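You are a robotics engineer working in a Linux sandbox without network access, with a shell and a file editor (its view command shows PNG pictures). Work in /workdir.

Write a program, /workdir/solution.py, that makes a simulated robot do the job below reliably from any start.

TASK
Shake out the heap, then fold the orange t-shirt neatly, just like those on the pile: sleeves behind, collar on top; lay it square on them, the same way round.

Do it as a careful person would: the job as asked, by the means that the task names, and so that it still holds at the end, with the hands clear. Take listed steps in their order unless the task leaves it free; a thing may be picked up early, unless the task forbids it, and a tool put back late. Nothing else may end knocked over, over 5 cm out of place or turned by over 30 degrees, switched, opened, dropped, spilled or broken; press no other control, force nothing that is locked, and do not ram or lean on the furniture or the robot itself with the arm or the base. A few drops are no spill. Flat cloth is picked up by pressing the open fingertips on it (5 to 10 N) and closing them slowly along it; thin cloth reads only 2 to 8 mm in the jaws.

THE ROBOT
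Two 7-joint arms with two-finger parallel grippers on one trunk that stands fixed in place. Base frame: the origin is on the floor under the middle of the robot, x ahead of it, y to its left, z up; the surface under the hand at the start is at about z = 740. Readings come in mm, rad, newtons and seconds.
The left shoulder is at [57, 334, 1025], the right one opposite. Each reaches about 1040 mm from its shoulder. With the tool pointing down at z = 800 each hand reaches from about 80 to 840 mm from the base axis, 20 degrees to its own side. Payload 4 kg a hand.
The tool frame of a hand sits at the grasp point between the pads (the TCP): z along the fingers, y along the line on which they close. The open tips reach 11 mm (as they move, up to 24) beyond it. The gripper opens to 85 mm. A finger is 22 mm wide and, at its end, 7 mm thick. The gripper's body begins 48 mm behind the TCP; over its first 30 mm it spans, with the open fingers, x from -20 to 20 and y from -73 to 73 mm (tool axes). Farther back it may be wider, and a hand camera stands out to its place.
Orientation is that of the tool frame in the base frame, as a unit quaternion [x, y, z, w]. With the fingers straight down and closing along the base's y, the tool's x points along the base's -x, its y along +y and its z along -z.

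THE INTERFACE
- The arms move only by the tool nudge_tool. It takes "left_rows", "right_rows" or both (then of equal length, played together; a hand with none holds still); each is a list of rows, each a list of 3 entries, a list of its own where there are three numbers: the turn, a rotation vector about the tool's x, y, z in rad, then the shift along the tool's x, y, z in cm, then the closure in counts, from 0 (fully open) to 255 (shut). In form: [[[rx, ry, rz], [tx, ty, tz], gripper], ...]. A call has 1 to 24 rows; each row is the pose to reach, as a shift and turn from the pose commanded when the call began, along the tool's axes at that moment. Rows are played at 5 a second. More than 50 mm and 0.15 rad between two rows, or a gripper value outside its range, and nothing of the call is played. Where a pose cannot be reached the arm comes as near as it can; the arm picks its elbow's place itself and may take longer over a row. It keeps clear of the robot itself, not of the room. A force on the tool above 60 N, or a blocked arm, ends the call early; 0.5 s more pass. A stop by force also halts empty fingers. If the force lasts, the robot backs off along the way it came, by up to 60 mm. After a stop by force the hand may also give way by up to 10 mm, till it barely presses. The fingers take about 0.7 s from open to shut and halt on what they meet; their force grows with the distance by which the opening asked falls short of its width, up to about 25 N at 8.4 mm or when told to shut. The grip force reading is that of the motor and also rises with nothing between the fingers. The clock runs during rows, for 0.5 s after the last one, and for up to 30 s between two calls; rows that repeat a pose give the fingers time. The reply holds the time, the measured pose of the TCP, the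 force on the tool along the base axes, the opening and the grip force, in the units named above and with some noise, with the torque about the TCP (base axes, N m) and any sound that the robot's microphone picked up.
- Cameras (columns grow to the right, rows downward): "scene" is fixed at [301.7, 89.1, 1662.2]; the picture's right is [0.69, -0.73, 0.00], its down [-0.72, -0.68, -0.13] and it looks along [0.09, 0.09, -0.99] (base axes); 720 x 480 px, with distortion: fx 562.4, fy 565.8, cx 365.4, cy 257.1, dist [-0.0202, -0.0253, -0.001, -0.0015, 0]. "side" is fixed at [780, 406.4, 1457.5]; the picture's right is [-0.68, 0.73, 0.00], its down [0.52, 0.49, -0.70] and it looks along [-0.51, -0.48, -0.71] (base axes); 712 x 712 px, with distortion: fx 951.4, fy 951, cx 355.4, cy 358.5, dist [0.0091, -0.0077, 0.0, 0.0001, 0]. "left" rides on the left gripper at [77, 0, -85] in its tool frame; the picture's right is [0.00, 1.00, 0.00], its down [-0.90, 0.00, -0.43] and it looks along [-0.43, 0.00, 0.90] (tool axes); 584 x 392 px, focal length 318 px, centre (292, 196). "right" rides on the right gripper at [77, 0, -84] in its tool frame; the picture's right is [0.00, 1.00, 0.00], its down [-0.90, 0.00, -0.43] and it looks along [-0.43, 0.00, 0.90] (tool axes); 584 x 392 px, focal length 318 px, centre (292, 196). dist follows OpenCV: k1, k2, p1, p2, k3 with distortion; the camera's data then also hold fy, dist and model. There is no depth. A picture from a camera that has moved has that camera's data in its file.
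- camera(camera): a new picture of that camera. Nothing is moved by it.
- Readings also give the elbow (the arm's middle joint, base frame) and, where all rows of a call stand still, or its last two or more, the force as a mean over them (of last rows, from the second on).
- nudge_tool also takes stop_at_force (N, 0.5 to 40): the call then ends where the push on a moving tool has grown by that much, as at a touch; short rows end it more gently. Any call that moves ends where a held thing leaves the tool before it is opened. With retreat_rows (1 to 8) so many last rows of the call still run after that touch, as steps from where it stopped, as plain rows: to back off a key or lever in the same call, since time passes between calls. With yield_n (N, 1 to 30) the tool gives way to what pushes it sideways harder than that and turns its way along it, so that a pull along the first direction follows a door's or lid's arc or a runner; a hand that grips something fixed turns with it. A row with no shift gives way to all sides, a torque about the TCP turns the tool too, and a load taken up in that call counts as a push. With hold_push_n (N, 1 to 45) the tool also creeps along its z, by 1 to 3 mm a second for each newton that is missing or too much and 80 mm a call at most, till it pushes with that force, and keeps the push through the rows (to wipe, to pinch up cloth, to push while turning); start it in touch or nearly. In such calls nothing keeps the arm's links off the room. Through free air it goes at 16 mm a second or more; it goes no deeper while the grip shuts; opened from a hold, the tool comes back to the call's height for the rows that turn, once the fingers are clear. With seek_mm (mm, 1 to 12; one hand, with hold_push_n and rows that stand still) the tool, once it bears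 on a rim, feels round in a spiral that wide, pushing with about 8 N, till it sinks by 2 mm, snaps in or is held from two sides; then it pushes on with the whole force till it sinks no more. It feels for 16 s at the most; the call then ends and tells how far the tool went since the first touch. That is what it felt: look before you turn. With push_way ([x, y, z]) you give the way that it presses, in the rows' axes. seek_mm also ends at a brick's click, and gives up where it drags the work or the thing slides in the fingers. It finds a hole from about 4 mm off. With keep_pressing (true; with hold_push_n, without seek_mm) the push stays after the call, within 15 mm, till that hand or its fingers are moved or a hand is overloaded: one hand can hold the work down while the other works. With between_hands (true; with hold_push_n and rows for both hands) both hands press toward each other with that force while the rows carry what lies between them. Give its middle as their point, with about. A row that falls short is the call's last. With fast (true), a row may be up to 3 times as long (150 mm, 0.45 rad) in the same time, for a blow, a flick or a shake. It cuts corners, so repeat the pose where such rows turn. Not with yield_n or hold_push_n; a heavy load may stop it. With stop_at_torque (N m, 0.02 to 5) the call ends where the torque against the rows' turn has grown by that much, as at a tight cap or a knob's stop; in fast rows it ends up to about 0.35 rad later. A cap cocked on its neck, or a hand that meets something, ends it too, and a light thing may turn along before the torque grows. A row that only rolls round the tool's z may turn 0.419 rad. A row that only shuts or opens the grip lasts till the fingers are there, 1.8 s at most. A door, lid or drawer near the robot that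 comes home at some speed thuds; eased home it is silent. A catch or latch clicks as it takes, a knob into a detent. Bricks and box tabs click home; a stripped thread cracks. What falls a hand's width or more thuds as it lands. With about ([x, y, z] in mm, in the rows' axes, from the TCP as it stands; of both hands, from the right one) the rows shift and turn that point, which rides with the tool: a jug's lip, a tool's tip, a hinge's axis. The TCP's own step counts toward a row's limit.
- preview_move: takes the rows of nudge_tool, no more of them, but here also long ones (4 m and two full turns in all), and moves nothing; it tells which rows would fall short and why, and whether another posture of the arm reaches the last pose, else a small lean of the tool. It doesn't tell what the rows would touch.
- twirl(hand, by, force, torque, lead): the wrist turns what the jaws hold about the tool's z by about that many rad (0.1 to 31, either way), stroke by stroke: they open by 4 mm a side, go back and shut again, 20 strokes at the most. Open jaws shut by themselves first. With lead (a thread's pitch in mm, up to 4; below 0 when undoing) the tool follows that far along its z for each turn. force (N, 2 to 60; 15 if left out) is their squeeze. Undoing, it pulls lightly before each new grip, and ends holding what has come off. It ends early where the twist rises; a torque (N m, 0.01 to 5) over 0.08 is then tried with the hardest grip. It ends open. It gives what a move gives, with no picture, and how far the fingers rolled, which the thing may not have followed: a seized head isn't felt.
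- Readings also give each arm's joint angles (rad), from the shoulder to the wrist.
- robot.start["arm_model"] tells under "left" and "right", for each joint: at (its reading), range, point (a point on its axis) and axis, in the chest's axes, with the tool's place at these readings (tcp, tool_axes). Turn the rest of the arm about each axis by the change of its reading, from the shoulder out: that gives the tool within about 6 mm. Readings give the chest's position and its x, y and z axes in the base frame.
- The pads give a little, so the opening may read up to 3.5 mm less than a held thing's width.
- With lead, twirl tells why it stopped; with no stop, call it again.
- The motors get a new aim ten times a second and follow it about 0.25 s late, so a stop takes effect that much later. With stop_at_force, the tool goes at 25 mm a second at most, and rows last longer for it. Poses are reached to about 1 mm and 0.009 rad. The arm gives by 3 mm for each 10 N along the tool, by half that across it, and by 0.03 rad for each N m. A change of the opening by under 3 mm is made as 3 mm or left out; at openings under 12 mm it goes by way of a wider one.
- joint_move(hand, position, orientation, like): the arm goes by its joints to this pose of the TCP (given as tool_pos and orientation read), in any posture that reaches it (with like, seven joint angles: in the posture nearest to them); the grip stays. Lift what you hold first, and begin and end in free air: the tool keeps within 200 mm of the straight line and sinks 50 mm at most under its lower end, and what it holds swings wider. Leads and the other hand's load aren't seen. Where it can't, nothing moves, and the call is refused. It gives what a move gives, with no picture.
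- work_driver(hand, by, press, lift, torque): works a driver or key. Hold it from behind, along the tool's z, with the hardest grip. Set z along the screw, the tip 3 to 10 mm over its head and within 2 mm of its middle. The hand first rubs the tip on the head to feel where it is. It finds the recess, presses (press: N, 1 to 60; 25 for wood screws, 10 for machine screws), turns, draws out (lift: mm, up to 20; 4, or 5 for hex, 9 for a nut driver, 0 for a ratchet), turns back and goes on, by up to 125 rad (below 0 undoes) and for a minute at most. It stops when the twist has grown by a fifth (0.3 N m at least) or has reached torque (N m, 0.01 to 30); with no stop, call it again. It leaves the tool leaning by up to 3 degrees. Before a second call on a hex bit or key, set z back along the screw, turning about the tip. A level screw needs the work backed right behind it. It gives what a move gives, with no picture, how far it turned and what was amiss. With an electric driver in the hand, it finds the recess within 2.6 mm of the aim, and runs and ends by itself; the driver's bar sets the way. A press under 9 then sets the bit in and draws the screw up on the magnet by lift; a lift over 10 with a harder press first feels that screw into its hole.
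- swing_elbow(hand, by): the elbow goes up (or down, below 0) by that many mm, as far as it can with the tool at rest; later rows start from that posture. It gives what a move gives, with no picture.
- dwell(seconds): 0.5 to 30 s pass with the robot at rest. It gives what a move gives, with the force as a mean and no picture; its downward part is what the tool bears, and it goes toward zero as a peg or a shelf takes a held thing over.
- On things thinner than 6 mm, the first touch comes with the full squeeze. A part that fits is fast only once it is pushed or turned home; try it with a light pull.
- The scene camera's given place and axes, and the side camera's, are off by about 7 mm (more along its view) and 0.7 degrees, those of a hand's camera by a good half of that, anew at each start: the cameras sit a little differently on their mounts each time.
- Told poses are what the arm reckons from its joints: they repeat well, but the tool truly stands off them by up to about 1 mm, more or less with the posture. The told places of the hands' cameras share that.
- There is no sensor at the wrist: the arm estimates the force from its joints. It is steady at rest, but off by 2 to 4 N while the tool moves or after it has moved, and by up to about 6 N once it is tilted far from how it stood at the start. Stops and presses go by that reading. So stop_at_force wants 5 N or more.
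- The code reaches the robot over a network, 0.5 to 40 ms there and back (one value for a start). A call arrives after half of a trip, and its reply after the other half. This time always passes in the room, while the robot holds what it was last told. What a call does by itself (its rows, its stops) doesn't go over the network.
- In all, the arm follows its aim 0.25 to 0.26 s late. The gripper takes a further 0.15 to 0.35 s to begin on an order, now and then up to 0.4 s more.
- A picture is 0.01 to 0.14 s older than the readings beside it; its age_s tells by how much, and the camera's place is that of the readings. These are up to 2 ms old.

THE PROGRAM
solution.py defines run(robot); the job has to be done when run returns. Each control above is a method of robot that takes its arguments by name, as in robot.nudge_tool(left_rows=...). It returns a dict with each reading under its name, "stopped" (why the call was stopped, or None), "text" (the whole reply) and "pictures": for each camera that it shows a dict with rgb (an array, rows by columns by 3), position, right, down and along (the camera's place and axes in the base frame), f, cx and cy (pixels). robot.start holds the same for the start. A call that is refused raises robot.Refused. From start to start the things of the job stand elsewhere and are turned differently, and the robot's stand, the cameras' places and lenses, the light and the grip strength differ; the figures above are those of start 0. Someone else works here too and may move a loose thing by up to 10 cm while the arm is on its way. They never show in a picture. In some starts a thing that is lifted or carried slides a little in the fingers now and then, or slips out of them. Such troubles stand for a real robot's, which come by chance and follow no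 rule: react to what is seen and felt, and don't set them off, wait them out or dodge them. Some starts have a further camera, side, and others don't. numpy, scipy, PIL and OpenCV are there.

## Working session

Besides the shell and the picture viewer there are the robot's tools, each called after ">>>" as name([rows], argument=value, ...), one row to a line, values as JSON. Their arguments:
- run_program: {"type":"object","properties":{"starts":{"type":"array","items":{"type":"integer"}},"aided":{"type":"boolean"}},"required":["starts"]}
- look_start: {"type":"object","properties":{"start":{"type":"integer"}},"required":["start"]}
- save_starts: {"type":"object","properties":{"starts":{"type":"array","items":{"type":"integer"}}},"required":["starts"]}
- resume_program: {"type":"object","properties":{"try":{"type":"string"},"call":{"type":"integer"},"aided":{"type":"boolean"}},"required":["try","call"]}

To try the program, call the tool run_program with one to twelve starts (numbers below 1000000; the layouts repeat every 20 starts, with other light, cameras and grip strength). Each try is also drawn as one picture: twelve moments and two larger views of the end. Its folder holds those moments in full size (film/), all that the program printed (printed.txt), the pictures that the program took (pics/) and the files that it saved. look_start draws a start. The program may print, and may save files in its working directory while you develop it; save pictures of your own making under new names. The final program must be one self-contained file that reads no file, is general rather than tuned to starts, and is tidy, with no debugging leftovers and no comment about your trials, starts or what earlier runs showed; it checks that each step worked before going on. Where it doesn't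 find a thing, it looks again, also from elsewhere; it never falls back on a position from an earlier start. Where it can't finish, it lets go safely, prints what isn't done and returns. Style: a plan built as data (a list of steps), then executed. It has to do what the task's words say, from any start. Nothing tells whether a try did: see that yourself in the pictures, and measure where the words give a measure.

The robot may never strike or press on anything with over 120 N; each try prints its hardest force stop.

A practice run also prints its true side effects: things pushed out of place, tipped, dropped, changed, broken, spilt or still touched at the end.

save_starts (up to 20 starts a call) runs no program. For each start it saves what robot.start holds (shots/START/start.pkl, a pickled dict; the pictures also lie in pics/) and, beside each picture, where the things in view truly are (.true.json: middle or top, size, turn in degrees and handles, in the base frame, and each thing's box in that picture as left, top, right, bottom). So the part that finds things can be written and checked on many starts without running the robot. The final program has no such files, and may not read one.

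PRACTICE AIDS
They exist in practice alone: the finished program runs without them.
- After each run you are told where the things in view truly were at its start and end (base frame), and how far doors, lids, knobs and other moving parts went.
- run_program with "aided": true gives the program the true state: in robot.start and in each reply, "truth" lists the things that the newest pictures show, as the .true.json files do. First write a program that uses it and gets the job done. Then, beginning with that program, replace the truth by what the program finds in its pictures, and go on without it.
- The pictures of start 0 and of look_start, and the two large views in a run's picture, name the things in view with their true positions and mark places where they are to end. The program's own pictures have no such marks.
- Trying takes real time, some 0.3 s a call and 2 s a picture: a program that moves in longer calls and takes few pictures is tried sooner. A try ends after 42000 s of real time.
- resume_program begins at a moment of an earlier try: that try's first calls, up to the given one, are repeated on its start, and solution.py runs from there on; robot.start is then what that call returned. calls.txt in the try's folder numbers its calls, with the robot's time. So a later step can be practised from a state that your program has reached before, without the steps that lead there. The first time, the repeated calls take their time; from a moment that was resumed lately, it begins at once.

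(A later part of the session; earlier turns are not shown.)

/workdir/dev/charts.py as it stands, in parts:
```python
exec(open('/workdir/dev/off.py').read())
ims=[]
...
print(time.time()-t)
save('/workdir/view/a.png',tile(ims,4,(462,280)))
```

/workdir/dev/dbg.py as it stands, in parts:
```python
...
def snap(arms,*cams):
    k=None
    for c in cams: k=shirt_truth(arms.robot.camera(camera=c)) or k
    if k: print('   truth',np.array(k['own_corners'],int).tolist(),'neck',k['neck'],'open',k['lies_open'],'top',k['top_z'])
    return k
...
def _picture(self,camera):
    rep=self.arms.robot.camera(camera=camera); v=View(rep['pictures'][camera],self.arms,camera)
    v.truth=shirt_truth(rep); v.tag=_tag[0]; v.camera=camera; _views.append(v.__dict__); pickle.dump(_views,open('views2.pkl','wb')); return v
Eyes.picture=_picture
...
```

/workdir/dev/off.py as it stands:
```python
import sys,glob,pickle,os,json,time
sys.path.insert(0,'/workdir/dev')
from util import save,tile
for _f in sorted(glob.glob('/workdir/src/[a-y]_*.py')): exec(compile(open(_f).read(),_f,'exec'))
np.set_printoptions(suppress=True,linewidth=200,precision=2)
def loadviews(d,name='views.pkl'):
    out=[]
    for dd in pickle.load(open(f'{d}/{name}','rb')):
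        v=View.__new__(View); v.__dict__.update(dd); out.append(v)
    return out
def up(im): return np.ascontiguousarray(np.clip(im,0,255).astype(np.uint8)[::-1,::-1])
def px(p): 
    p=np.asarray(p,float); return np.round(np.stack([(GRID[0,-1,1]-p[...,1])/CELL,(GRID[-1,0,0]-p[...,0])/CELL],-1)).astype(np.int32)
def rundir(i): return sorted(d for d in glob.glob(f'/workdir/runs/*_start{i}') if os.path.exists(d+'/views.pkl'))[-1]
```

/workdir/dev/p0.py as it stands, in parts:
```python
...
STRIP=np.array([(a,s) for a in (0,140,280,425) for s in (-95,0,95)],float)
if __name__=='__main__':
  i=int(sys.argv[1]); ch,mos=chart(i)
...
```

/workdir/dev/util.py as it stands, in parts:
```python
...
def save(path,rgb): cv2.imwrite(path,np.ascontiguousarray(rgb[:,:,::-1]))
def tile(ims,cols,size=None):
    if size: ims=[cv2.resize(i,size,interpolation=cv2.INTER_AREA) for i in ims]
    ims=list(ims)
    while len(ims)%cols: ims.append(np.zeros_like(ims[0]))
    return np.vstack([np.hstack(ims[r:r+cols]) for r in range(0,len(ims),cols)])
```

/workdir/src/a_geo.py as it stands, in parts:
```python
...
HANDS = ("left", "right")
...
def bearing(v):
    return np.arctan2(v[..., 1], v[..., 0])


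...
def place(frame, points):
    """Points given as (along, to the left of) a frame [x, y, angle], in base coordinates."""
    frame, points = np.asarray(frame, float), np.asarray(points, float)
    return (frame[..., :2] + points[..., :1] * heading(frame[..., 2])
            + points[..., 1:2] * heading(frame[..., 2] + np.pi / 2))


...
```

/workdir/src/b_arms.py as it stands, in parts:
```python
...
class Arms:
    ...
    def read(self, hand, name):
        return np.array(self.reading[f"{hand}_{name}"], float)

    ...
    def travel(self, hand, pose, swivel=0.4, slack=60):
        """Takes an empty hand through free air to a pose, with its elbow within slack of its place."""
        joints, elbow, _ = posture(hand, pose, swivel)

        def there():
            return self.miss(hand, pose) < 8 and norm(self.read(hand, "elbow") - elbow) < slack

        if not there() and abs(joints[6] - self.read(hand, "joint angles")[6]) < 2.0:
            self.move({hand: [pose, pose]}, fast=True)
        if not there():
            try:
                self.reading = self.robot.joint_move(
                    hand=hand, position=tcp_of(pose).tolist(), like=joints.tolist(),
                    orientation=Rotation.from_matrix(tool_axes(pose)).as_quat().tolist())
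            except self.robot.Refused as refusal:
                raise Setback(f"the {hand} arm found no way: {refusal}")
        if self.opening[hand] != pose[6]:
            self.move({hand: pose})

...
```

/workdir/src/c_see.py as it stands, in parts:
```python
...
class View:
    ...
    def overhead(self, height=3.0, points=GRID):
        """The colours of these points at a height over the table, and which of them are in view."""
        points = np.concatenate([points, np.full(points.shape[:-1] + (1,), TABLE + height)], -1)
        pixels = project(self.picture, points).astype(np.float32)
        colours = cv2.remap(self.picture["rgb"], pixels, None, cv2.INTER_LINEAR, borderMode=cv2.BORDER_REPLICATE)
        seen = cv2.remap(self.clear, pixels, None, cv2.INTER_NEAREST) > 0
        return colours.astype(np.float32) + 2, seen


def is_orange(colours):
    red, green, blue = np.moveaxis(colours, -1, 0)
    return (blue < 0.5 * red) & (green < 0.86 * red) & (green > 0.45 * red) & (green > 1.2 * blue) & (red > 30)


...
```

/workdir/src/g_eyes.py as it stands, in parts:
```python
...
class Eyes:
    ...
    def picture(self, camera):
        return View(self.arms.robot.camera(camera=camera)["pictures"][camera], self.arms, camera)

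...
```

>>> run_program(starts=[21,22,23,24,26,27,29,32,34,35,37,38], aided=true)

```text
start 21: the program ran to its end; ended at 115 s after 49 calls; force stops 0; side effects: none; picture: runs/026_start21/film.png
truly, at the start (base frame, mm): small orange t-shirt middle [632.0, 192.0, 772.0], its own corners (two of the hem, then the upper outer ends) [[711.0, 202.0, 741.0], [639.0, 189.0, 741.0], [575.0, 287.0, 741.0], [692.0, 119.0, 741.0]], the middle of its top edge [546.0, 209.0, 745.0], 20% lying open; squeezer cone middle [658.0, 415.0, 773.0], turned -84.0 degrees; squeezer beaker middle [691.0, 523.0, 787.0], turned -84.0 degrees; pip ring middle [744.0, 424.0, 759.0], turned -84.0 degrees
truly, at the end (base frame, mm): small orange t-shirt middle [682.0, 53.0, 745.0], its own corners (two of the hem, then the upper outer ends) [[854.0, -157.0, 746.0], [540.0, -169.0, 754.0], [520.0, 124.0, 748.0], [840.0, 142.0, 745.0]], the middle of its top edge [665.0, 250.0, 742.0], 93% lying open

start 22: the program ran to its end; ended at 89 s after 40 calls; force stops 0; side effects: none; picture: runs/026_start22/film.png
truly, at the start (base frame, mm): small orange t-shirt middle [651.0, 142.0, 772.0], its own corners (two of the hem, then the upper outer ends) [[729.0, 158.0, 741.0], [658.0, 140.0, 741.0], [589.0, 233.0, 741.0], [716.0, 74.0, 741.0]], the middle of its top edge [565.0, 154.0, 745.0], 21% lying open; folded teal t-shirt middle [692.0, -222.0, 783.0], turned -113.0 degrees; folded blue t-shirt middle [700.0, -218.0, 762.0], turned -116.0 degrees; squeezer cone middle [623.0, 419.0, 773.0], turned -83.0 degrees; linen board middle [698.0, -220.0, 746.0], turned -114.0 degrees; pip ring middle [710.0, 429.0, 759.0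], turned -83.0 degrees; squeezer beaker middle [655.0, 528.0, 787.0], turned -83.0 degrees
truly, at the end (base frame, mm): small orange t-shirt middle [645.0, 107.0, 750.0], its own corners (two of the hem, then the upper outer ends) [[507.0, 274.0, 748.0], [799.0, 286.0, 750.0], [854.0, -1.0, 755.0], [454.0, -15.0, 745.0]], the middle of its top edge [658.0, 125.0, 753.0], 62% lying open; squeezer cover middle [812.0, 438.0, 785.0], turned -83.0 degrees; pip ring middle [710.0, 429.0, 759.0], turned -83.0 degrees; squeezer cone middle [623.0, 419.0, 773.0], turned -83.0 degrees; squeezer board middle [721.0, 487.0, 746.0], turned -83.0 degrees; squeezer strainer middle [779.0, 548.0, 765.0], turned -83.0 degrees; squeezer beaker middle [655.0, 528.0, 787.0], turned -83.0 degrees

start 23: the program ran to its end; ended at 113 s after 47 calls; force stops 0; side effects: none; picture: runs/026_start23/film.png
truly, at the start (base frame, mm): small orange t-shirt middle [605.0, 123.0, 772.0], its own corners (two of the hem, then the upper outer ends) [[677.0, 157.0, 741.0], [613.0, 122.0, 741.0], [522.0, 195.0, 741.0], [685.0, 73.0, 741.0]], the middle of its top edge [519.0, 112.0, 745.0], 20% lying open; squeezer cone middle [568.0, 357.0, 773.0], turned -91.0 degrees; folded teal t-shirt middle [549.0, -294.0, 783.0], turned -68.0 degrees; folded blue t-shirt middle [557.0, -287.0, 762.0], turned -71.0 degrees; linen board middle [552.0, -288.0, 746.0], turned -70.0 degrees; pip ring middle [655.0, 355.0, 759.0], turned -91.0 degrees; squeezer beaker middle [616.0, 460.0, 787.0], turned -91.0 degrees; squeezer board middle [674.0, 411.0, 746.0], turned -91.0 degrees; squeezer cover middle [758.0, 349.0, 785.0], turned -91.0 degrees; squeezer strainer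 middle [741.0, 462.0, 765.0], turned -91.0 degrees
truly, at the end (base frame, mm): small orange t-shirt middle [600.0, 41.0, 744.0], its own corners (two of the hem, then the upper outer ends) [[392.0, -129.0, 745.0], [381.0, 183.0, 754.0], [678.0, 227.0, 748.0], [691.0, -140.0, 741.0]], the middle of its top edge [796.0, 53.0, 742.0], 94% lying open; folded teal t-shirt middle [549.0, -294.0, 783.0], turned -68.0 degrees; folded blue t-shirt middle [557.0, -287.0, 762.0], turned -71.0 degrees; linen board middle [552.0, -288.0, 746.0], turned -70.0 degrees

start 24: the program ran to its end; ended at 129 s after 48 calls; force stops 0; side effects: none; picture: runs/026_start24/film.png
truly, at the start (base frame, mm): small orange t-shirt middle [501.0, 236.0, 772.0], its own corners (two of the hem, then the upper outer ends) [[580.0, 227.0, 741.0], [507.0, 231.0, 741.0], [468.0, 341.0, 741.0], [543.0, 151.0, 741.0]], the middle of its top edge [422.0, 271.0, 745.0], 21% lying open; squeezer cone middle [507.0, 463.0, 773.0], turned -90.0 degrees; squeezer beaker middle [553.0, 566.0, 787.0], turned -90.0 degrees; pip ring middle [594.0, 462.0, 759.0], turned -90.0 degrees; squeezer board middle [613.0, 518.0, 746.0], turned -90.0 degrees; squeezer cover middle [697.0, 457.0, 785.0], turned -90.0 degrees; squeezer strainer middle [678.0, 570.0, 765.0], turned -90.0 degrees; folded teal t-shirt middle [492.0, -274.0, 783.0], turned -105.0 degrees
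truly, at the end (base frame, mm): small orange t-shirt middle [550.0, 87.0, 746.0], its own corners (two of the hem, then the upper outer ends) [[703.0, -62.0, 759.0], [403.0, -92.0, 756.0], [416.0, 204.0, 749.0], [757.0, 172.0, 746.0]], the middle of its top edge [542.0, 283.0, 742.0], 82% lying open; folded teal t-shirt middle [492.0, -274.0, 783.0], turned -105.0 degrees; folded blue t-shirt middle [502.0, -274.0, 762.0], turned -108.0 degrees; linen board middle [498.0, -271.0, 746.0], turned -106.0 degrees

start 26: the program ran to its end; ended at 103 s after 44 calls; force stops 0; side effects: none; picture: runs/026_start26/film.png
truly, at the start (base frame, mm): small orange t-shirt middle [605.0, -477.0, 772.0], its own corners (two of the hem, then the upper outer ends) [[656.0, -538.0, 741.0], [606.0, -485.0, 741.0], [655.0, -379.0, 741.0], [576.0, -567.0, 741.0]], the middle of its top edge [573.0, -396.0, 745.0], 21% lying open
truly, at the end (base frame, mm): small orange t-shirt middle [602.0, -475.0, 744.0], its own corners (two of the hem, then the upper outer ends) [[569.0, -740.0, 747.0], [354.0, -546.0, 742.0], [527.0, -297.0, 741.0], [786.0, -533.0, 749.0]], the middle of its top edge [733.0, -323.0, 742.0], 95% lying open

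start 27: the program ran to its end; ended at 102 s after 43 calls; force stops 0; side effects: none; picture: runs/026_start27/film.png
truly, at the start (base frame, mm): small orange t-shirt middle [392.0, -386.0, 772.0], its own corners (two of the hem, then the upper outer ends) [[465.0, -417.0, 741.0], [397.0, -393.0, 741.0], [391.0, -276.0, 741.0], [407.0, -480.0, 741.0]], the middle of its top edge [327.0, -329.0, 745.0], 21% lying open; squeezer beaker middle [475.0, 9.0, 787.0], turned -91.0 degrees; squeezer cone middle [428.0, -94.0, 773.0], turned -91.0 degrees; pip ring middle [515.0, -96.0, 759.0], turned -91.0 degrees; squeezer board middle [534.0, -41.0, 746.0], turned -91.0 degrees; squeezer cover middle [618.0, -103.0, 785.0], turned -91.0 degrees; squeezer strainer middle [600.0, 11.0, 765.0], turned -91.0 degrees; folded teal t-shirt middle [361.0, -743.0, 783.0], turned -90.0 degrees; folded blue t-shirt middle [371.0, -740.0, 762.0], turned -93.0 degrees
truly, at the end (base frame, mm): small orange t-shirt middle [587.0, -432.0, 745.0], its own corners (two of the hem, then the upper outer ends) [[571.0, -693.0, 745.0], [331.0, -518.0, 747.0], [492.0, -222.0, 745.0], [766.0, -464.0, 741.0]], the middle of its top edge [699.0, -271.0, 742.0], 92% lying open

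start 29: the program ran to its end; ended at 76 s after 36 calls; force stops 0; side effects: none; picture: runs/026_start29/film.png
truly, at the start (base frame, mm): small orange t-shirt middle [525.0, -381.0, 772.0], its own corners (two of the hem, then the upper outer ends) [[600.0, -358.0, 741.0], [532.0, -383.0, 741.0], [453.0, -298.0, 741.0], [597.0, -443.0, 741.0]], the middle of its top edge [438.0, -380.0, 745.0], 21% lying open; squeezer beaker middle [586.0, -21.0, 787.0], turned -87.0 degrees; squeezer cone middle [546.0, -127.0, 773.0], turned -87.0 degrees; folded teal t-shirt middle [575.0, -848.0, 783.0], turned -74.0 degrees; folded blue t-shirt middle [585.0, -835.0, 762.0], turned -77.0 degrees; linen board middle [579.0, -842.0, 746.0], turned -75.0 degrees; pip ring middle [633.0, -122.0, 759.0], turned -87.0 degrees; squeezer board middle [648.0, -66.0, 746.0], turned -87.0 degrees
truly, at the end (base frame, mm): small orange t-shirt middle [679.0, -450.0, 748.0], its own corners (two of the hem, then the upper outer ends) [[653.0, -693.0, 743.0], [440.0, -457.0, 742.0], [626.0, -219.0, 750.0], [837.0, -542.0, 756.0]], the middle of its top edge [638.0, -453.0, 746.0], 65% lying open; folded teal t-shirt middle [575.0, -848.0, 783.0], turned -74.0 degrees; folded blue t-shirt middle [585.0, -835.0, 762.0], turned -77.0 degrees; linen board middle [579.0, -842.0, 746.0], turned -75.0 degrees; squeezer cone middle [546.0, -127.0, 773.0], turned -87.0 degrees; pip ring middle [633.0, -122.0, 759.0], turned -87.0 degrees; squeezer board middle [648.0, -66.0, 746.0], turned -87.0 degrees; squeezer beaker middle [586.0, -21.0, 787.0], turned -87.0 degrees

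start 32: the program ran to its end; ended at 56 s after 22 calls; force stops 0; side effects: none; picture: runs/026_start32/film.png
truly, at the start (base frame, mm): small orange t-shirt middle [395.0, 395.0, 772.0], its own corners (two of the hem, then the upper outer ends) [[474.0, 387.0, 741.0], [401.0, 390.0, 741.0], [361.0, 499.0, 741.0], [437.0, 310.0, 741.0]], the middle of its top edge [315.0, 430.0, 745.0], 21% lying open; folded teal t-shirt middle [421.0, -41.0, 783.0], turned -80.0 degrees; folded blue t-shirt middle [432.0, -29.0, 762.0], turned -83.0 degrees; squeezer cone middle [433.0, 629.0, 773.0], turned -90.0 degrees; pip ring middle [520.0, 628.0, 759.0], turned -90.0 degrees; squeezer cover middle [623.0, 623.0, 785.0], turned -90.0 degrees; linen board middle [425.0, -36.0, 746.0], turned -81.0 degrees; squeezer beaker middle [479.0, 732.0, 787.0], turned -90.0 degrees; squeezer board middle [539.0, 684.0, 746.0], turned -90.0 degrees; squeezer strainer middle [604.0, 737.0, 765.0], turned -90.0 degrees
truly, at the end (base frame, mm): small orange t-shirt middle [395.0, 395.0, 772.0], its own corners (two of the hem, then the upper outer ends) [[474.0, 387.0, 741.0], [401.0, 390.0, 741.0], [361.0, 499.0, 741.0], [437.0, 310.0, 741.0]], the middle of its top edge [315.0, 430.0, 745.0], 21% lying open; squeezer cone middle [433.0, 629.0, 773.0], turned -90.0 degrees; pip ring middle [520.0, 628.0, 759.0], turned -90.0 degrees; squeezer cover middle [623.0, 623.0, 785.0], turned -90.0 degrees; squeezer board middle [539.0, 684.0, 746.0], turned -90.0 degrees; squeezer beaker middle [479.0, 732.0, 787.0], turned -90.0 degrees; squeezer strainer middle [604.0, 737.0, 765.0], turned -90.0 degrees; folded blue t-shirt middle [432.0, -29.0,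 762.0], turned -83.0 degrees; folded teal t-shirt middle [421.0, -41.0, 783.0], turned -80.0 degrees

start 34: the program ran to its end; ended at 103 s after 45 calls; force stops 0; side effects: none; picture: runs/026_start34/film.png
truly, at the start (base frame, mm): small orange t-shirt middle [570.0, -464.0, 772.0], its own corners (two of the hem, then the upper outer ends) [[649.0, -453.0, 741.0], [577.0, -467.0, 741.0], [513.0, -370.0, 741.0], [631.0, -536.0, 741.0]], the middle of its top edge [485.0, -448.0, 745.0], 21% lying open; squeezer cone middle [590.0, -172.0, 773.0], turned -96.0 degrees; squeezer beaker middle [646.0, -73.0, 787.0], turned -96.0 degrees; pip ring middle [677.0, -181.0, 759.0], turned -96.0 degrees; squeezer board middle [700.0, -127.0, 746.0], turned -96.0 degrees; squeezer strainer middle [771.0, -81.0, 765.0], turned -96.0 degrees; squeezer cover middle [779.0, -196.0, 785.0], turned -96.0 degrees; folded teal t-shirt middle [529.0, -830.0, 783.0], turned -111.0 degrees
truly, at the end (base frame, mm): small orange t-shirt middle [572.0, -491.0, 745.0], its own corners (two of the hem, then the upper outer ends) [[395.0, -660.0, 742.0], [333.0, -374.0, 745.0], [615.0, -303.0, 743.0], [680.0, -629.0, 753.0]], the middle of its top edge [766.0, -454.0, 742.0], 92% lying open

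start 35: the program ran to its end; ended at 106 s after 45 calls; force stops 0; side effects: none; picture: runs/026_start35/film.png
truly, at the start (base frame, mm): small orange t-shirt middle [530.0, -412.0, 772.0], its own corners (two of the hem, then the upper outer ends) [[572.0, -479.0, 741.0], [530.0, -419.0, 741.0], [592.0, -321.0, 741.0], [489.0, -497.0, 741.0]], the middle of its top edge [509.0, -327.0, 745.0], 21% lying open; folded teal t-shirt middle [210.0, -686.0, 783.0], turned -146.0 degrees; folded blue t-shirt middle [216.0, -695.0, 762.0], turned -148.0 degrees; linen board middle [217.0, -688.0, 746.0], turned -147.0 degrees
truly, at the end (base frame, mm): small orange t-shirt middle [526.0, -531.0, 744.0], its own corners (two of the hem, then the upper outer ends) [[424.0, -783.0, 748.0], [251.0, -513.0, 743.0], [499.0, -303.0, 748.0], [685.0, -619.0, 747.0]], the middle of its top edge [694.0, -425.0, 742.0], 96% lying open

start 37: the program ran to its end; ended at 86 s after 36 calls; force stops 0; side effects: none; picture: runs/026_start37/film.png
truly, at the start (base frame, mm): small orange t-shirt middle [575.0, -528.0, 772.0], its own corners (two of the hem, then the upper outer ends) [[617.0, -596.0, 741.0], [576.0, -536.0, 741.0], [639.0, -438.0, 741.0], [533.0, -613.0, 741.0]], the middle of its top edge [556.0, -444.0, 745.0], 20% lying open; folded teal t-shirt middle [303.0, -740.0, 783.0], turned -139.0 degrees; folded blue t-shirt middle [309.0, -747.0, 762.0], turned -141.0 degrees; linen board middle [310.0, -741.0, 746.0], turned -140.0 degrees
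truly, at the end (base frame, mm): small orange t-shirt middle [592.0, -463.0, 747.0], its own corners (two of the hem, then the upper outer ends) [[559.0, -695.0, 745.0], [355.0, -455.0, 742.0], [506.0, -255.0, 746.0], [772.0, -551.0, 765.0]], the middle of its top edge [558.0, -497.0, 746.0], 64% lying open; folded teal t-shirt middle [303.0, -740.0, 783.0], turned -139.0 degrees; folded blue t-shirt middle [309.0, -747.0, 762.0], turned -141.0 degrees; linen board middle [310.0, -741.0, 746.0], turned -140.0 degrees

start 38: the program ran to its end; ended at 104 s after 44 calls; force stops 0; side effects: none; picture: runs/026_start38/film.png
truly, at the start (base frame, mm): small orange t-shirt middle [451.0, 421.0, 772.0], its own corners (two of the hem, then the upper outer ends) [[487.0, 492.0, 741.0], [457.0, 425.0, 741.0], [341.0, 429.0, 741.0], [545.0, 430.0, 741.0]], the middle of its top edge [389.0, 361.0, 745.0], 21% lying open; squeezer cone middle [319.0, 687.0, 773.0], turned -50.0 degrees; pip ring middle [386.0, 743.0, 759.0], turned -50.0 degrees; squeezer cover middle [467.0, 807.0, 785.0], turned -50.0 degrees; squeezer board middle [364.0, 798.0, 746.0], turned -50.0 degrees; squeezer beaker middle [287.0, 796.0, 787.0], turned -50.0 degrees; squeezer strainer middle [379.0, 880.0, 765.0], turned -50.0 degrees
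truly, at the end (base frame, mm): small orange t-shirt middle [540.0, 438.0, 746.0], its own corners (two of the hem, then the upper outer ends) [[791.0, 433.0, 762.0], [592.0, 202.0, 754.0], [296.0, 341.0, 747.0], [576.0, 676.0, 755.0]], the middle of its top edge [454.0, 495.0, 743.0], 83% lying open
```

```bash
cd /workdir; cat > dev/sights.py <<'E'
exec(open('/workdir/dev/off.py').read())
def patch(f,half,res):
    k=np.arange(half,-half,-res); return place(f,np.stack(np.meshgrid(k,k,indexing='ij'),-1))
def runs(n): return sorted(glob.glob(f'/workdir/runs/{int(n):03d}_start*'),key=lambda d:int(d.split('start')[-1]))
def wide(v): return v.camera in HANDS and v.picture['position'][2]>1100
def draw(v,f,half=290,res=1.6,h=3):
    col,seen=v.overhead(h,patch(f,half,res)); col[~seen]*=0.5
    return np.ascontiguousarray(np.clip(col,0,255).astype(np.uint8))
if __name__=='__main__':
    ims=[]
    for d in runs(sys.argv[1]):
        vs=loadviews(d,'views2.pkl')
        for tag in sys.argv[2].split(','):
            w=[v for v in vs if v.tag==tag and wide(v)]
            if not w: ims.append(np.zeros((363,363,3),np.uint8)); continue
            v=w[-1]; k=v.truth or [u.truth for u in vs if u.truth][-1]; H=np.array(k['own_corners'])[:2,:2]
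            f=np.r_[k['centre'][:2],bearing(H[1]-H[0])-np.pi/2]; im=draw(v,f)
            cv2.putText(im,d.split('start')[-1]+' '+tag,(3,18),0,0.6,(255,0,0),2); ims.append(im)
    save('/workdir/view/a.png',tile(ims,int(sys.argv[3]) if len(sys.argv)>3 else 6))
E
python dev/sights.py 26 spread,flat; for d in runs/026_*; do echo $d; grep -E "^(shake|spread|hem|changes|SETBACK)" $d/log.txt | sed 's/np.float32//g; s/array//g' | cut -c1-220; done
```

```text
runs/026_start21
shake 1.8749704071929125 [ 666.   -160.      1.61] [([699.71, 115.99]), ([574.52, 287.44])] [([2.88, 0.  , 0.45]), ([-1.05,  0.  ,  0.9 ])]
changes [(6.0), (6.0)]
hem [ 654.33 -108.75    1.5 ] 1.9122137 [-48.38   9.88] 0
spread 4.276841609757794 [ 694.   -160.      1.68] [([508.76, -79.  ]), ([796.62, -99.39])] [([2.88, 0.3 , 0.45]), ([-3.14,  0.  ,  0.45])]
changes [(0.0), (10.0)]
runs/026_start22
shake 2.955803434505325 [614.   334.    -1.47] [([725.  ,  65.37]), ([591.03, 231.19])] [([-0.26,  0.  ,  0.45]), ([-0.79,  0.  ,  0.45])]
changes [(4.3938), (7.1938)]
hem [642.04 292.78  -1.57] 2.3938284 [-56.07  23.57] 0
spread 7.85076288804724 [614.   334.    -1.47] [([789.86, 272.66]), ([507.26, 274.54])] [([-0.26,  0.  ,  0.9 ]), ([0.26, 0.  , 0.45])]
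changes [(133.02017), (6.0)]
SETBACK the shirt has been moved
runs/026_start23
shake 2.000735240683712 [386.    26.     0.07] [([692.65,  68.68]), ([517.9 , 195.07])] [([-2.88,  0.  ,  0.45]), ([-2.36,  0.  ,  0.45])]
changes [(8.0), (8.0)]
hem [454.35   7.43   0.06] 2.44739 [-33.12 -23.3 ] 0
spread 5.519562953994958 [386.    26.     0.07] [([468.44, 157.34]), ([ 487.02, -138.1 ])] [([-3.14,  0.  ,  0.45]), ([0.  , 0.  , 0.45])]
changes [(0.0), (13.181399)]
runs/026_start24
shake 1.3105705816375282 [560.   334.    -1.68] [([550.47, 149.62]), ([470.26, 340.87])] [([-0.26,  0.3 ,  0.45]), ([2.09, 0.3 , 0.45])]
changes [(8.0), (5.6)]
hem [566.94 251.76  -1.64] 2.0992293 [-18.93  15.5 ] 3028
spread 2.5707230673742276 [546.   -94.     1.68] [([422.14, 242.66]), ([703.96, 225.41])] [([2.36, 0.  , 0.45]), ([-2.62,  0.  ,  0.45])]
changes [(6.3938), (6.0)]
runs/026_start26
shake 3.4649887271313538 [ 466.   -626.      0.77] [([ 659.08, -375.46]), ([ 580.58, -575.62])] [([-2.09,  0.  ,  0.45]), ([-2.88,  0.  ,  0.45])]
changes [(6.3938), (7.1938)]
hem [ 554.19 -608.46    0.9 ] 2.79351 [-24.36 -48.63] 0
spread 8.190381566204481 [ 466.   -626.      0.84] [([ 450.44, -502.99]), ([ 680.47, -681.62])] [([2.62, 0.  , 0.45]), ([-2.62,  0.  ,  0.45])]
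changes [(8.0), (8.4)]
runs/026_start27
shake 2.5897512153635978 [ 294. -400.    0.] [([ 407.28, -485.36]), ([ 382.3, -281.6])] [([-2.88,  0.  ,  0.45]), ([-2.88,  0.  ,  0.45])]
changes [(9.993799), (6.0)]
hem [ 388.98 -396.97   -0.13] 4.0296764 [-5.02  3.03] 0
spread 6.866336813888173 [ 466.   -600.      0.91] [([ 429.27, -257.73]), ([ 391.74, -534.24])] [([-3.14,  0.  ,  0.45]), ([-3.14,  0.  ,  0.45])]
changes [(10.0), (8.0)]
runs/026_start29
shake 2.7755974959713625 [ 440.   -560.      0.56] [([ 603.72, -430.25]), ([ 454.78, -283.05])] [([-3.14,  0.  ,  0.45]), ([-2.88,  0.  ,  0.45])]
changes [(12.0), (8.7876)]
hem [ 545.52 -563.73    0.72] 1.6595541 [-12.48 -59.07] 0
spread 8.098818254823003 [ 440.   -560.      0.56] [([ 463.2 , -442.12]), ([ 655.49, -656.14])] [([2.88, 0.  , 0.45]), ([-3.14,  0.3 ,  0.45])]
changes [(9.993799), (74.35039)]
SETBACK the shirt has been moved
runs/026_start32
shake 1.955827780425507 [586.   520.    -1.68] [([446.7 , 303.44]), ([362.69, 497.16])] [([-0.52,  0.3 ,  0.45]), ([2.36, 0.  , 0.45])]
SETBACK the right arm found no way: it found no way there; nothing moved
runs/026_start34
shake 5.828667959439574 [ 360.   -534.      0.21] [([ 639.38, -544.35]), ([ 514.31, -372.83])] [([-3.14,  0.  ,  0.45]), ([-2.88,  0.  ,  0.45])]
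changes [(9.993799), (7.1938)]
hem [ 403.11 -506.05    0.1 ] 3.316238 [-52.02  18.37] 0
spread 12.866453584872291 [ 374.   -520.      0.21] [([ 412.51, -354.89]), ([ 445.65, -636.52])] [([-3.14,  0.  ,  0.45]), ([-2.88,  0.  ,  0.45])]
changes [(8.7876), (6.0)]
runs/026_start35
shake 3.4344421513484025 [ 334.   -614.      0.56] [([ 597.02, -314.9 ]), ([ 488.9, -501.3])] [([-1.83,  0.  ,  0.45]), ([-2.88,  0.3 ,  0.45])]
changes [(8.3938), (7.1938)]
hem [ 414.37 -598.87    0.63] 2.939391 [-23.82 -29.74] 0
spread 8.624807684150403 [ 346.   -640.      0.56] [([ 343.02, -467.87]), ([ 514.84, -705.7 ])] [([2.88, 0.  , 0.45]), ([-3.14,  0.  ,  0.45])]
changes [(24.768997), (0.0)]
runs/026_start37
shake 4.174239577689779 [ 386.  -626.     0.7] [([ 637.51, -438.86]), ([ 530.76, -618.82])] [([-1.83,  0.  ,  0.45]), ([-2.88,  0.3 ,  0.45])]
changes [(0.0), (7.1938)]
hem [ 453.42 -574.94    0.7 ] 1.541523 [-15.53  -4.24] 0
spread 7.486454861418731 [ 400.  -640.     0.7] [([ 375.14, -452.38]), ([ 556.95, -669.31])] [([2.88, 0.  , 0.45]), ([-2.36,  0.  ,  0.45])]
SETBACK the left arm found no way: it found no way there; nothing moved
runs/026_start38
shake 2.287721322218264 [426.   626.    -0.84] [([546.63, 433.5 ]), ([333.25, 426.4 ])] [([-0.26,  0.3 ,  0.45]), ([1.05, 0.  , 0.45])]
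changes [(0.0), (10.0)]
hem [485.5  596.72  -0.87] 1.3861533 [-38.43  24.63] 2920
spread 6.959310293119398 [694.   306.     2.44] [([384.58, 490.37]), ([609.17, 675.74])] [([-3.14,  0.  ,  0.45]), ([-2.62,  0.  ,  0.45])]
changes [(0.0), (7.1938)]
```

View /workdir/view/a.png

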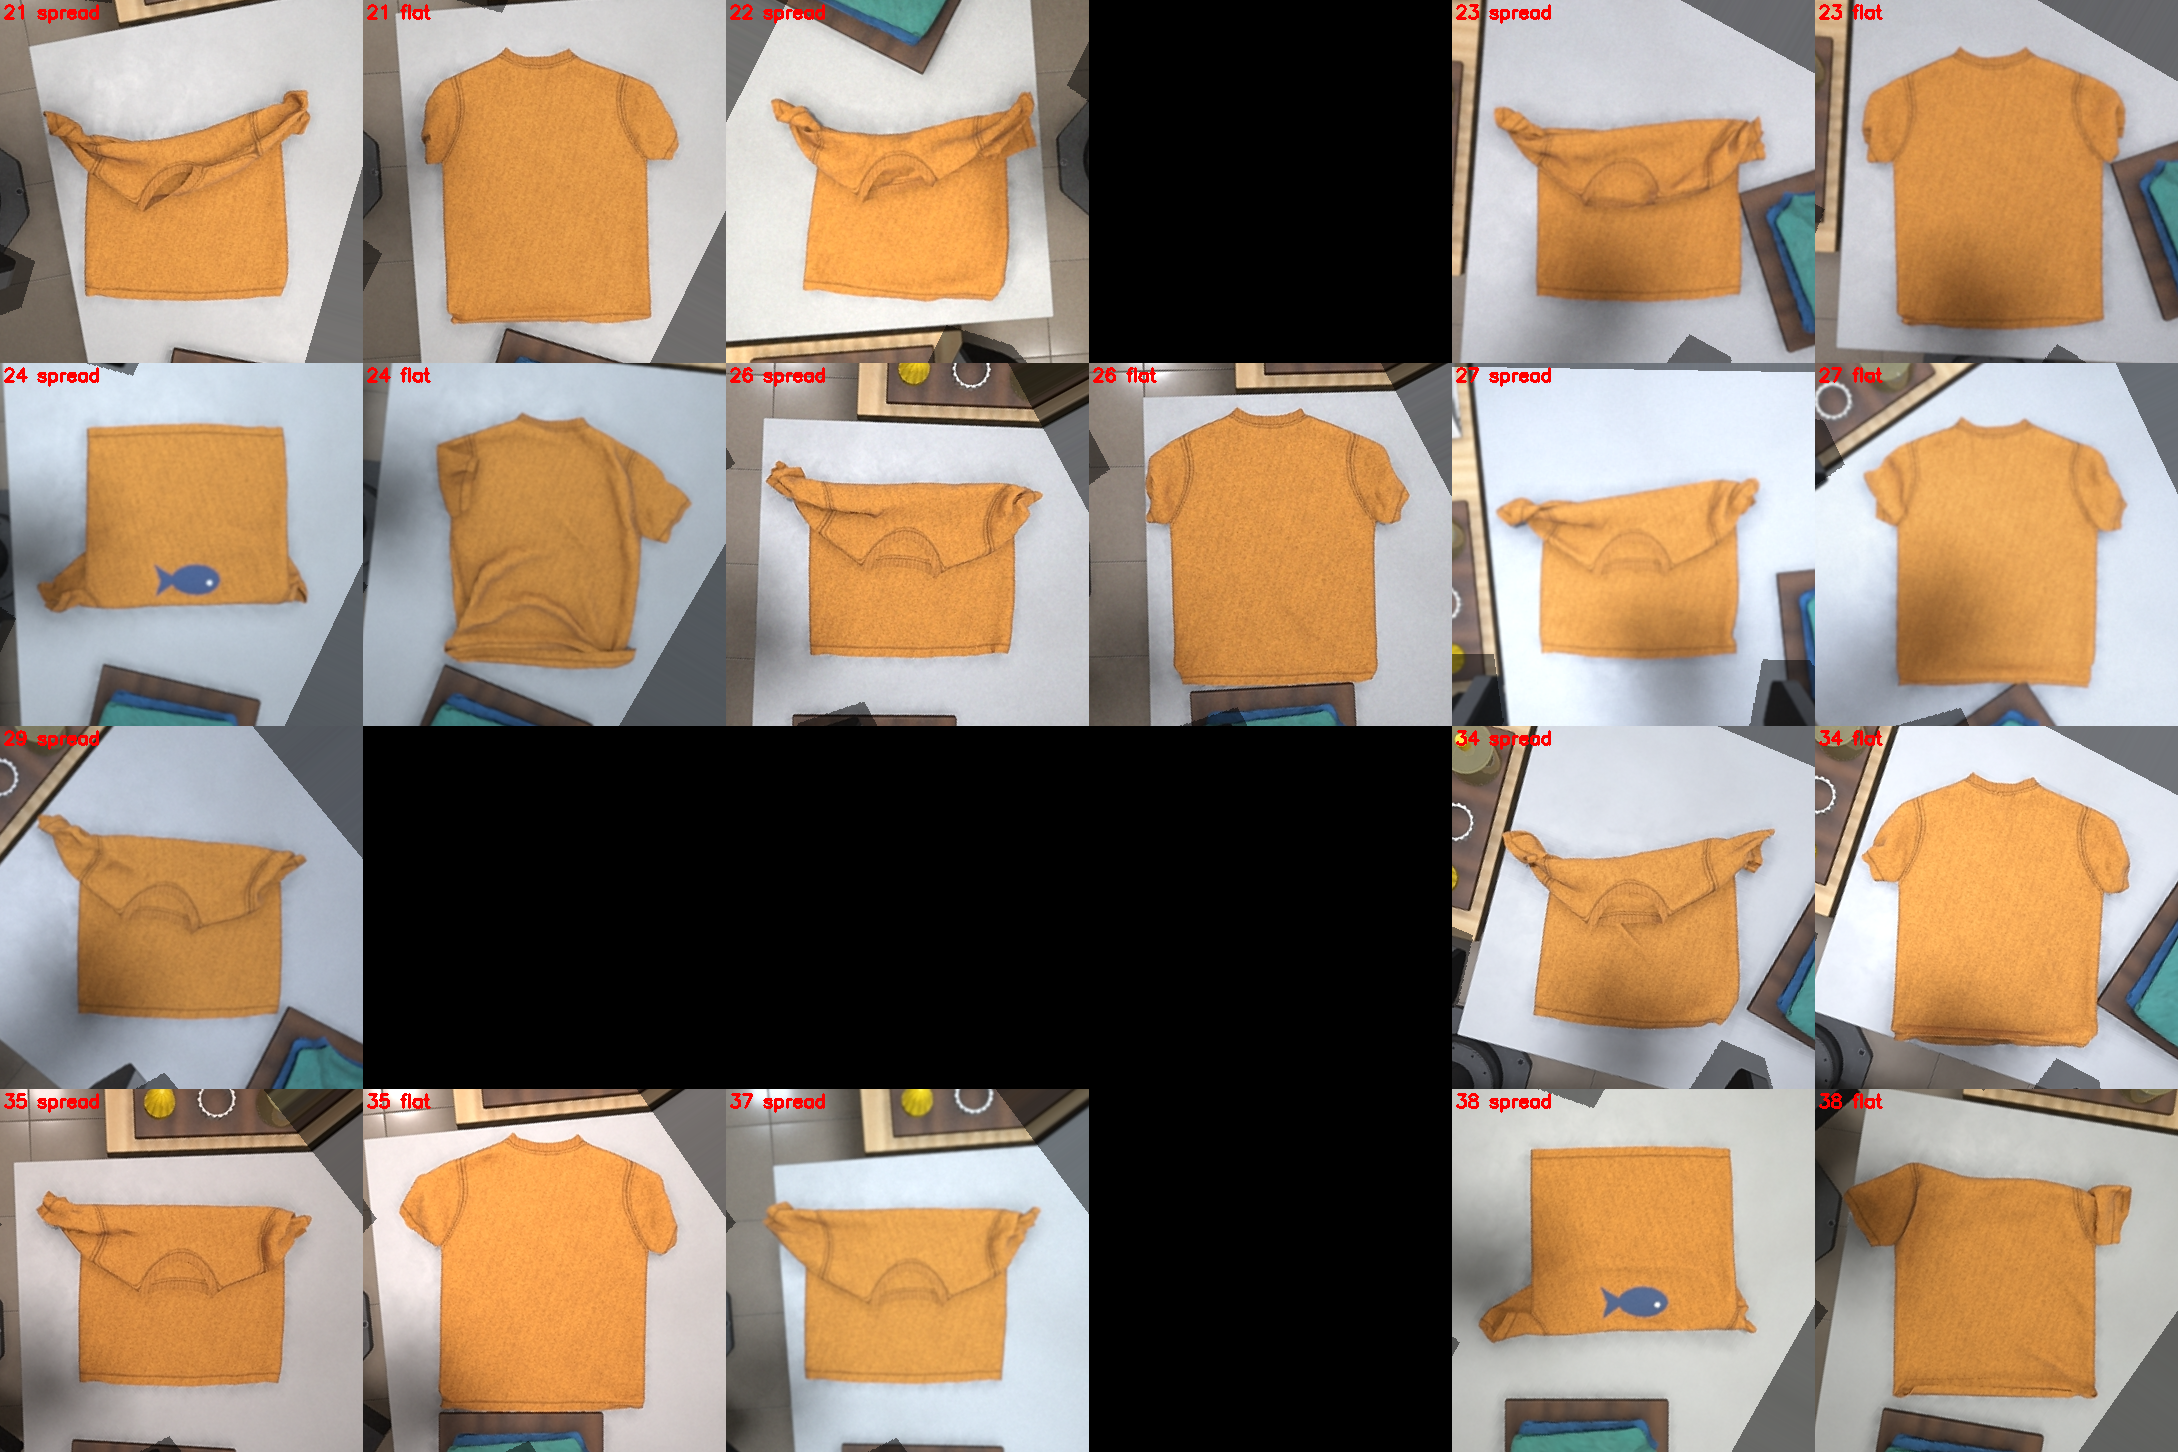

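```bash
cd /workdir; python - <<'E'
exec(open('/workdir/dev/off.py').read())
ims=[]
for s in (22,29,35):
    vs=loadviews(f'runs/026_start{s}','views2.pkl'); w=[v for v in vs if v.tag=='spread'][-2:] if s!=35 else [v for v in vs if v.tag=='spread'][-2:]
    for v in w:
        im=v.picture['rgb'].copy(); m=is_orange(im.astype(np.float32)+2); im[v.clear==0]//=2
        cs,_=cv2.findContours(m.astype(np.uint8),cv2.RETR_LIST,cv2.CHAIN_APPROX_NONE); cv2.drawContours(im,cs,-1,(0,0,255),1); ims.append(im)
save('view/a.png',tile(ims,3))
E
tail -4 runs/026_start32/log.txt; tail -4 runs/026_start32/calls.txt | cut -c1-400; tail -3 runs/026_start37/log.txt;  tail -4 runs/026_start37/calls.txt | cut -c1-400; cat runs/026_start21/log.txt | cut -c1-200
```

```text
[105] approach t 56.0 l p[457 376 897] F[1.5, 1.1, -1.8] w38.0 r p[370 423 920] F[0.8, 0.3, 0.2] w38.0
SETBACK the right arm found no way: it found no way there; nothing moved
[  0]  t 56.0 l p[457 376 897] F[1.5, 1.1, -1.8] w38.0 r p[370 423 920] F[0.8, 0.3, 0.2] w38.0
   truth [[474, 387, 741], [401, 390, 741], [361, 499, 741], [437, 310, 741]] neck [315.0, 430.0, 745.0] open 0.21 top 851.0
18 51.9 s joint_move
19 53.3 s nudge_tool
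20 56.0 s nudge_tool
21 56.1 s camera
SETBACK the left arm found no way: it found no way there; nothing moved
[  0]  t 85.9 l p[ 375 -452  917] F[-2.4, 1.3, -0.7] w38.0 r p[ 556 -670  910] F[-0.3, -1.6, -0.7] w38.0
   truth [[559, -695, 745], [355, -455, 742], [506, -255, 746], [772, -551, 765]] neck [558.0, -497.0, 746.0] open 0.64 top 775.0
32 79.2 s nudge_tool
33 81.1 s joint_move
34 85.9 s nudge_tool
35 86.0 s camera
== survey
== shake_out
shake 1.8749704071929125 [ 666.   -160.      1.61] [array([699.71, 115.99]), array([574.52, 287.44])] [array([2.88, 0.  , 0.45]), array([-1.05,  0.  ,  0.9 ])]
[101] approach t 60.6 l p[575 287 850] F[-1.4, 1.0, 1.1] w38.0 r p[700 116 853] F[1.3, 0.9, 0.5] w38.0
changes [np.float32(6.0), np.float32(6.0)]
[ 15] press t 62.4 l p[575 286 743] F[-1.6, -1.0, 6.9] w38.3 r p[699 116 746] F[0.9, -0.5, 4.4] w38.0
[ 43] pinch t 64.0 l p[574 287 743] F[-1.4, -0.6, 6.7] w5.2 r p[699 117 746] F[-0.2, 0.8, 6.1] w3.2
[ 78] carry t 67.9 l p[ 472  -68 1146] F[0.1, -0.1, 0.4] w4.3 r p[ 854  -53 1152] F[-1.9, 1.5, 1.2] w3.2
[ 58] shake t 70.8 l p[ 470  -67 1150] F[-1.2, 0.3, -0.8] w4.3 r p[ 854  -53 1153] F[-1.7, 1.7, 1.1] w3.2
[ 85] carry t 75.5 l p[463 182 758] F[0.4, -1.3, 1.1] w4.3 r p[847 196 766] F[-1.9, 1.8, 1.2] w3.2
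[ 34] let_go t 78.0 l p[462 212 868] F[-1.9, -1.5, -0.7] w30.4 r p[845 226 876] F[-0.7, 1.6, 1.5] w30.1
== spread
hem [ 654.33 -108.75    1.5 ] 1.9122137 [-48.38   9.88] 0
spread 4.276841609757794 [ 694.   -160.      1.68] [array([508.76, -79.  ]), array([796.62, -99.39])] [array([2.88, 0.3 , 0.45]), array([-3.14,  0.  ,  0.45])]
[ 20] approach t 90.6 l p[509 -77 853] F[-0.9, -2.0, 0.4] w38.3 r p[797 -99 854] F[0.3, 0.4, 1.9] w38.3
changes [np.float32(0.0), np.float32(10.0)]
[  9] press t 92.4 l p[509 -80 745] F[-1.9, 0.0, 6.3] w38.3 r p[ 797 -100  745] F[-1.1, -0.3, 5.3] w38.3
[ 11] pinch t 93.5 l p[509 -79 745] F[-1.6, -0.9, 6.2] w2.3 r p[796 -99 745] F[-1.5, 0.1, 4.1] w3.2
[ 52] carry t 98.1 l p[ 507  223 1225] F[1.2, -1.8, 0.1] w2.3 r p[ 798  253 1227] F[-1.4, 2.9, 0.6] w3.2
[ 45] shake t 102.3 l p[ 508  223 1227] F[0.3, -2.3, 0.3] w2.3 r p[ 796  254 1230] F[-4.0, 0.9, 0.8] w3.2
[ 55] carry t 107.5 l p[ 548 -163  757] F[-0.9, 1.1, 1.8] w2.3 r p[ 839 -134  759] F[-1.0, 0.6, 1.8] w3.2
[ 15] let_go t 109.8 l p[ 551 -187  868] F[-1.3, -2.2, 1.9] w30.4 r p[ 841 -158  869] F[1.1, 0.2, 1.0] w30.1
   truth [[854, -157, 746], [540, -169, 754], [520, 124, 748], [840, 142, 745]] neck [665.0, 250.0, 742.0] open 0.93 top 773.0
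```

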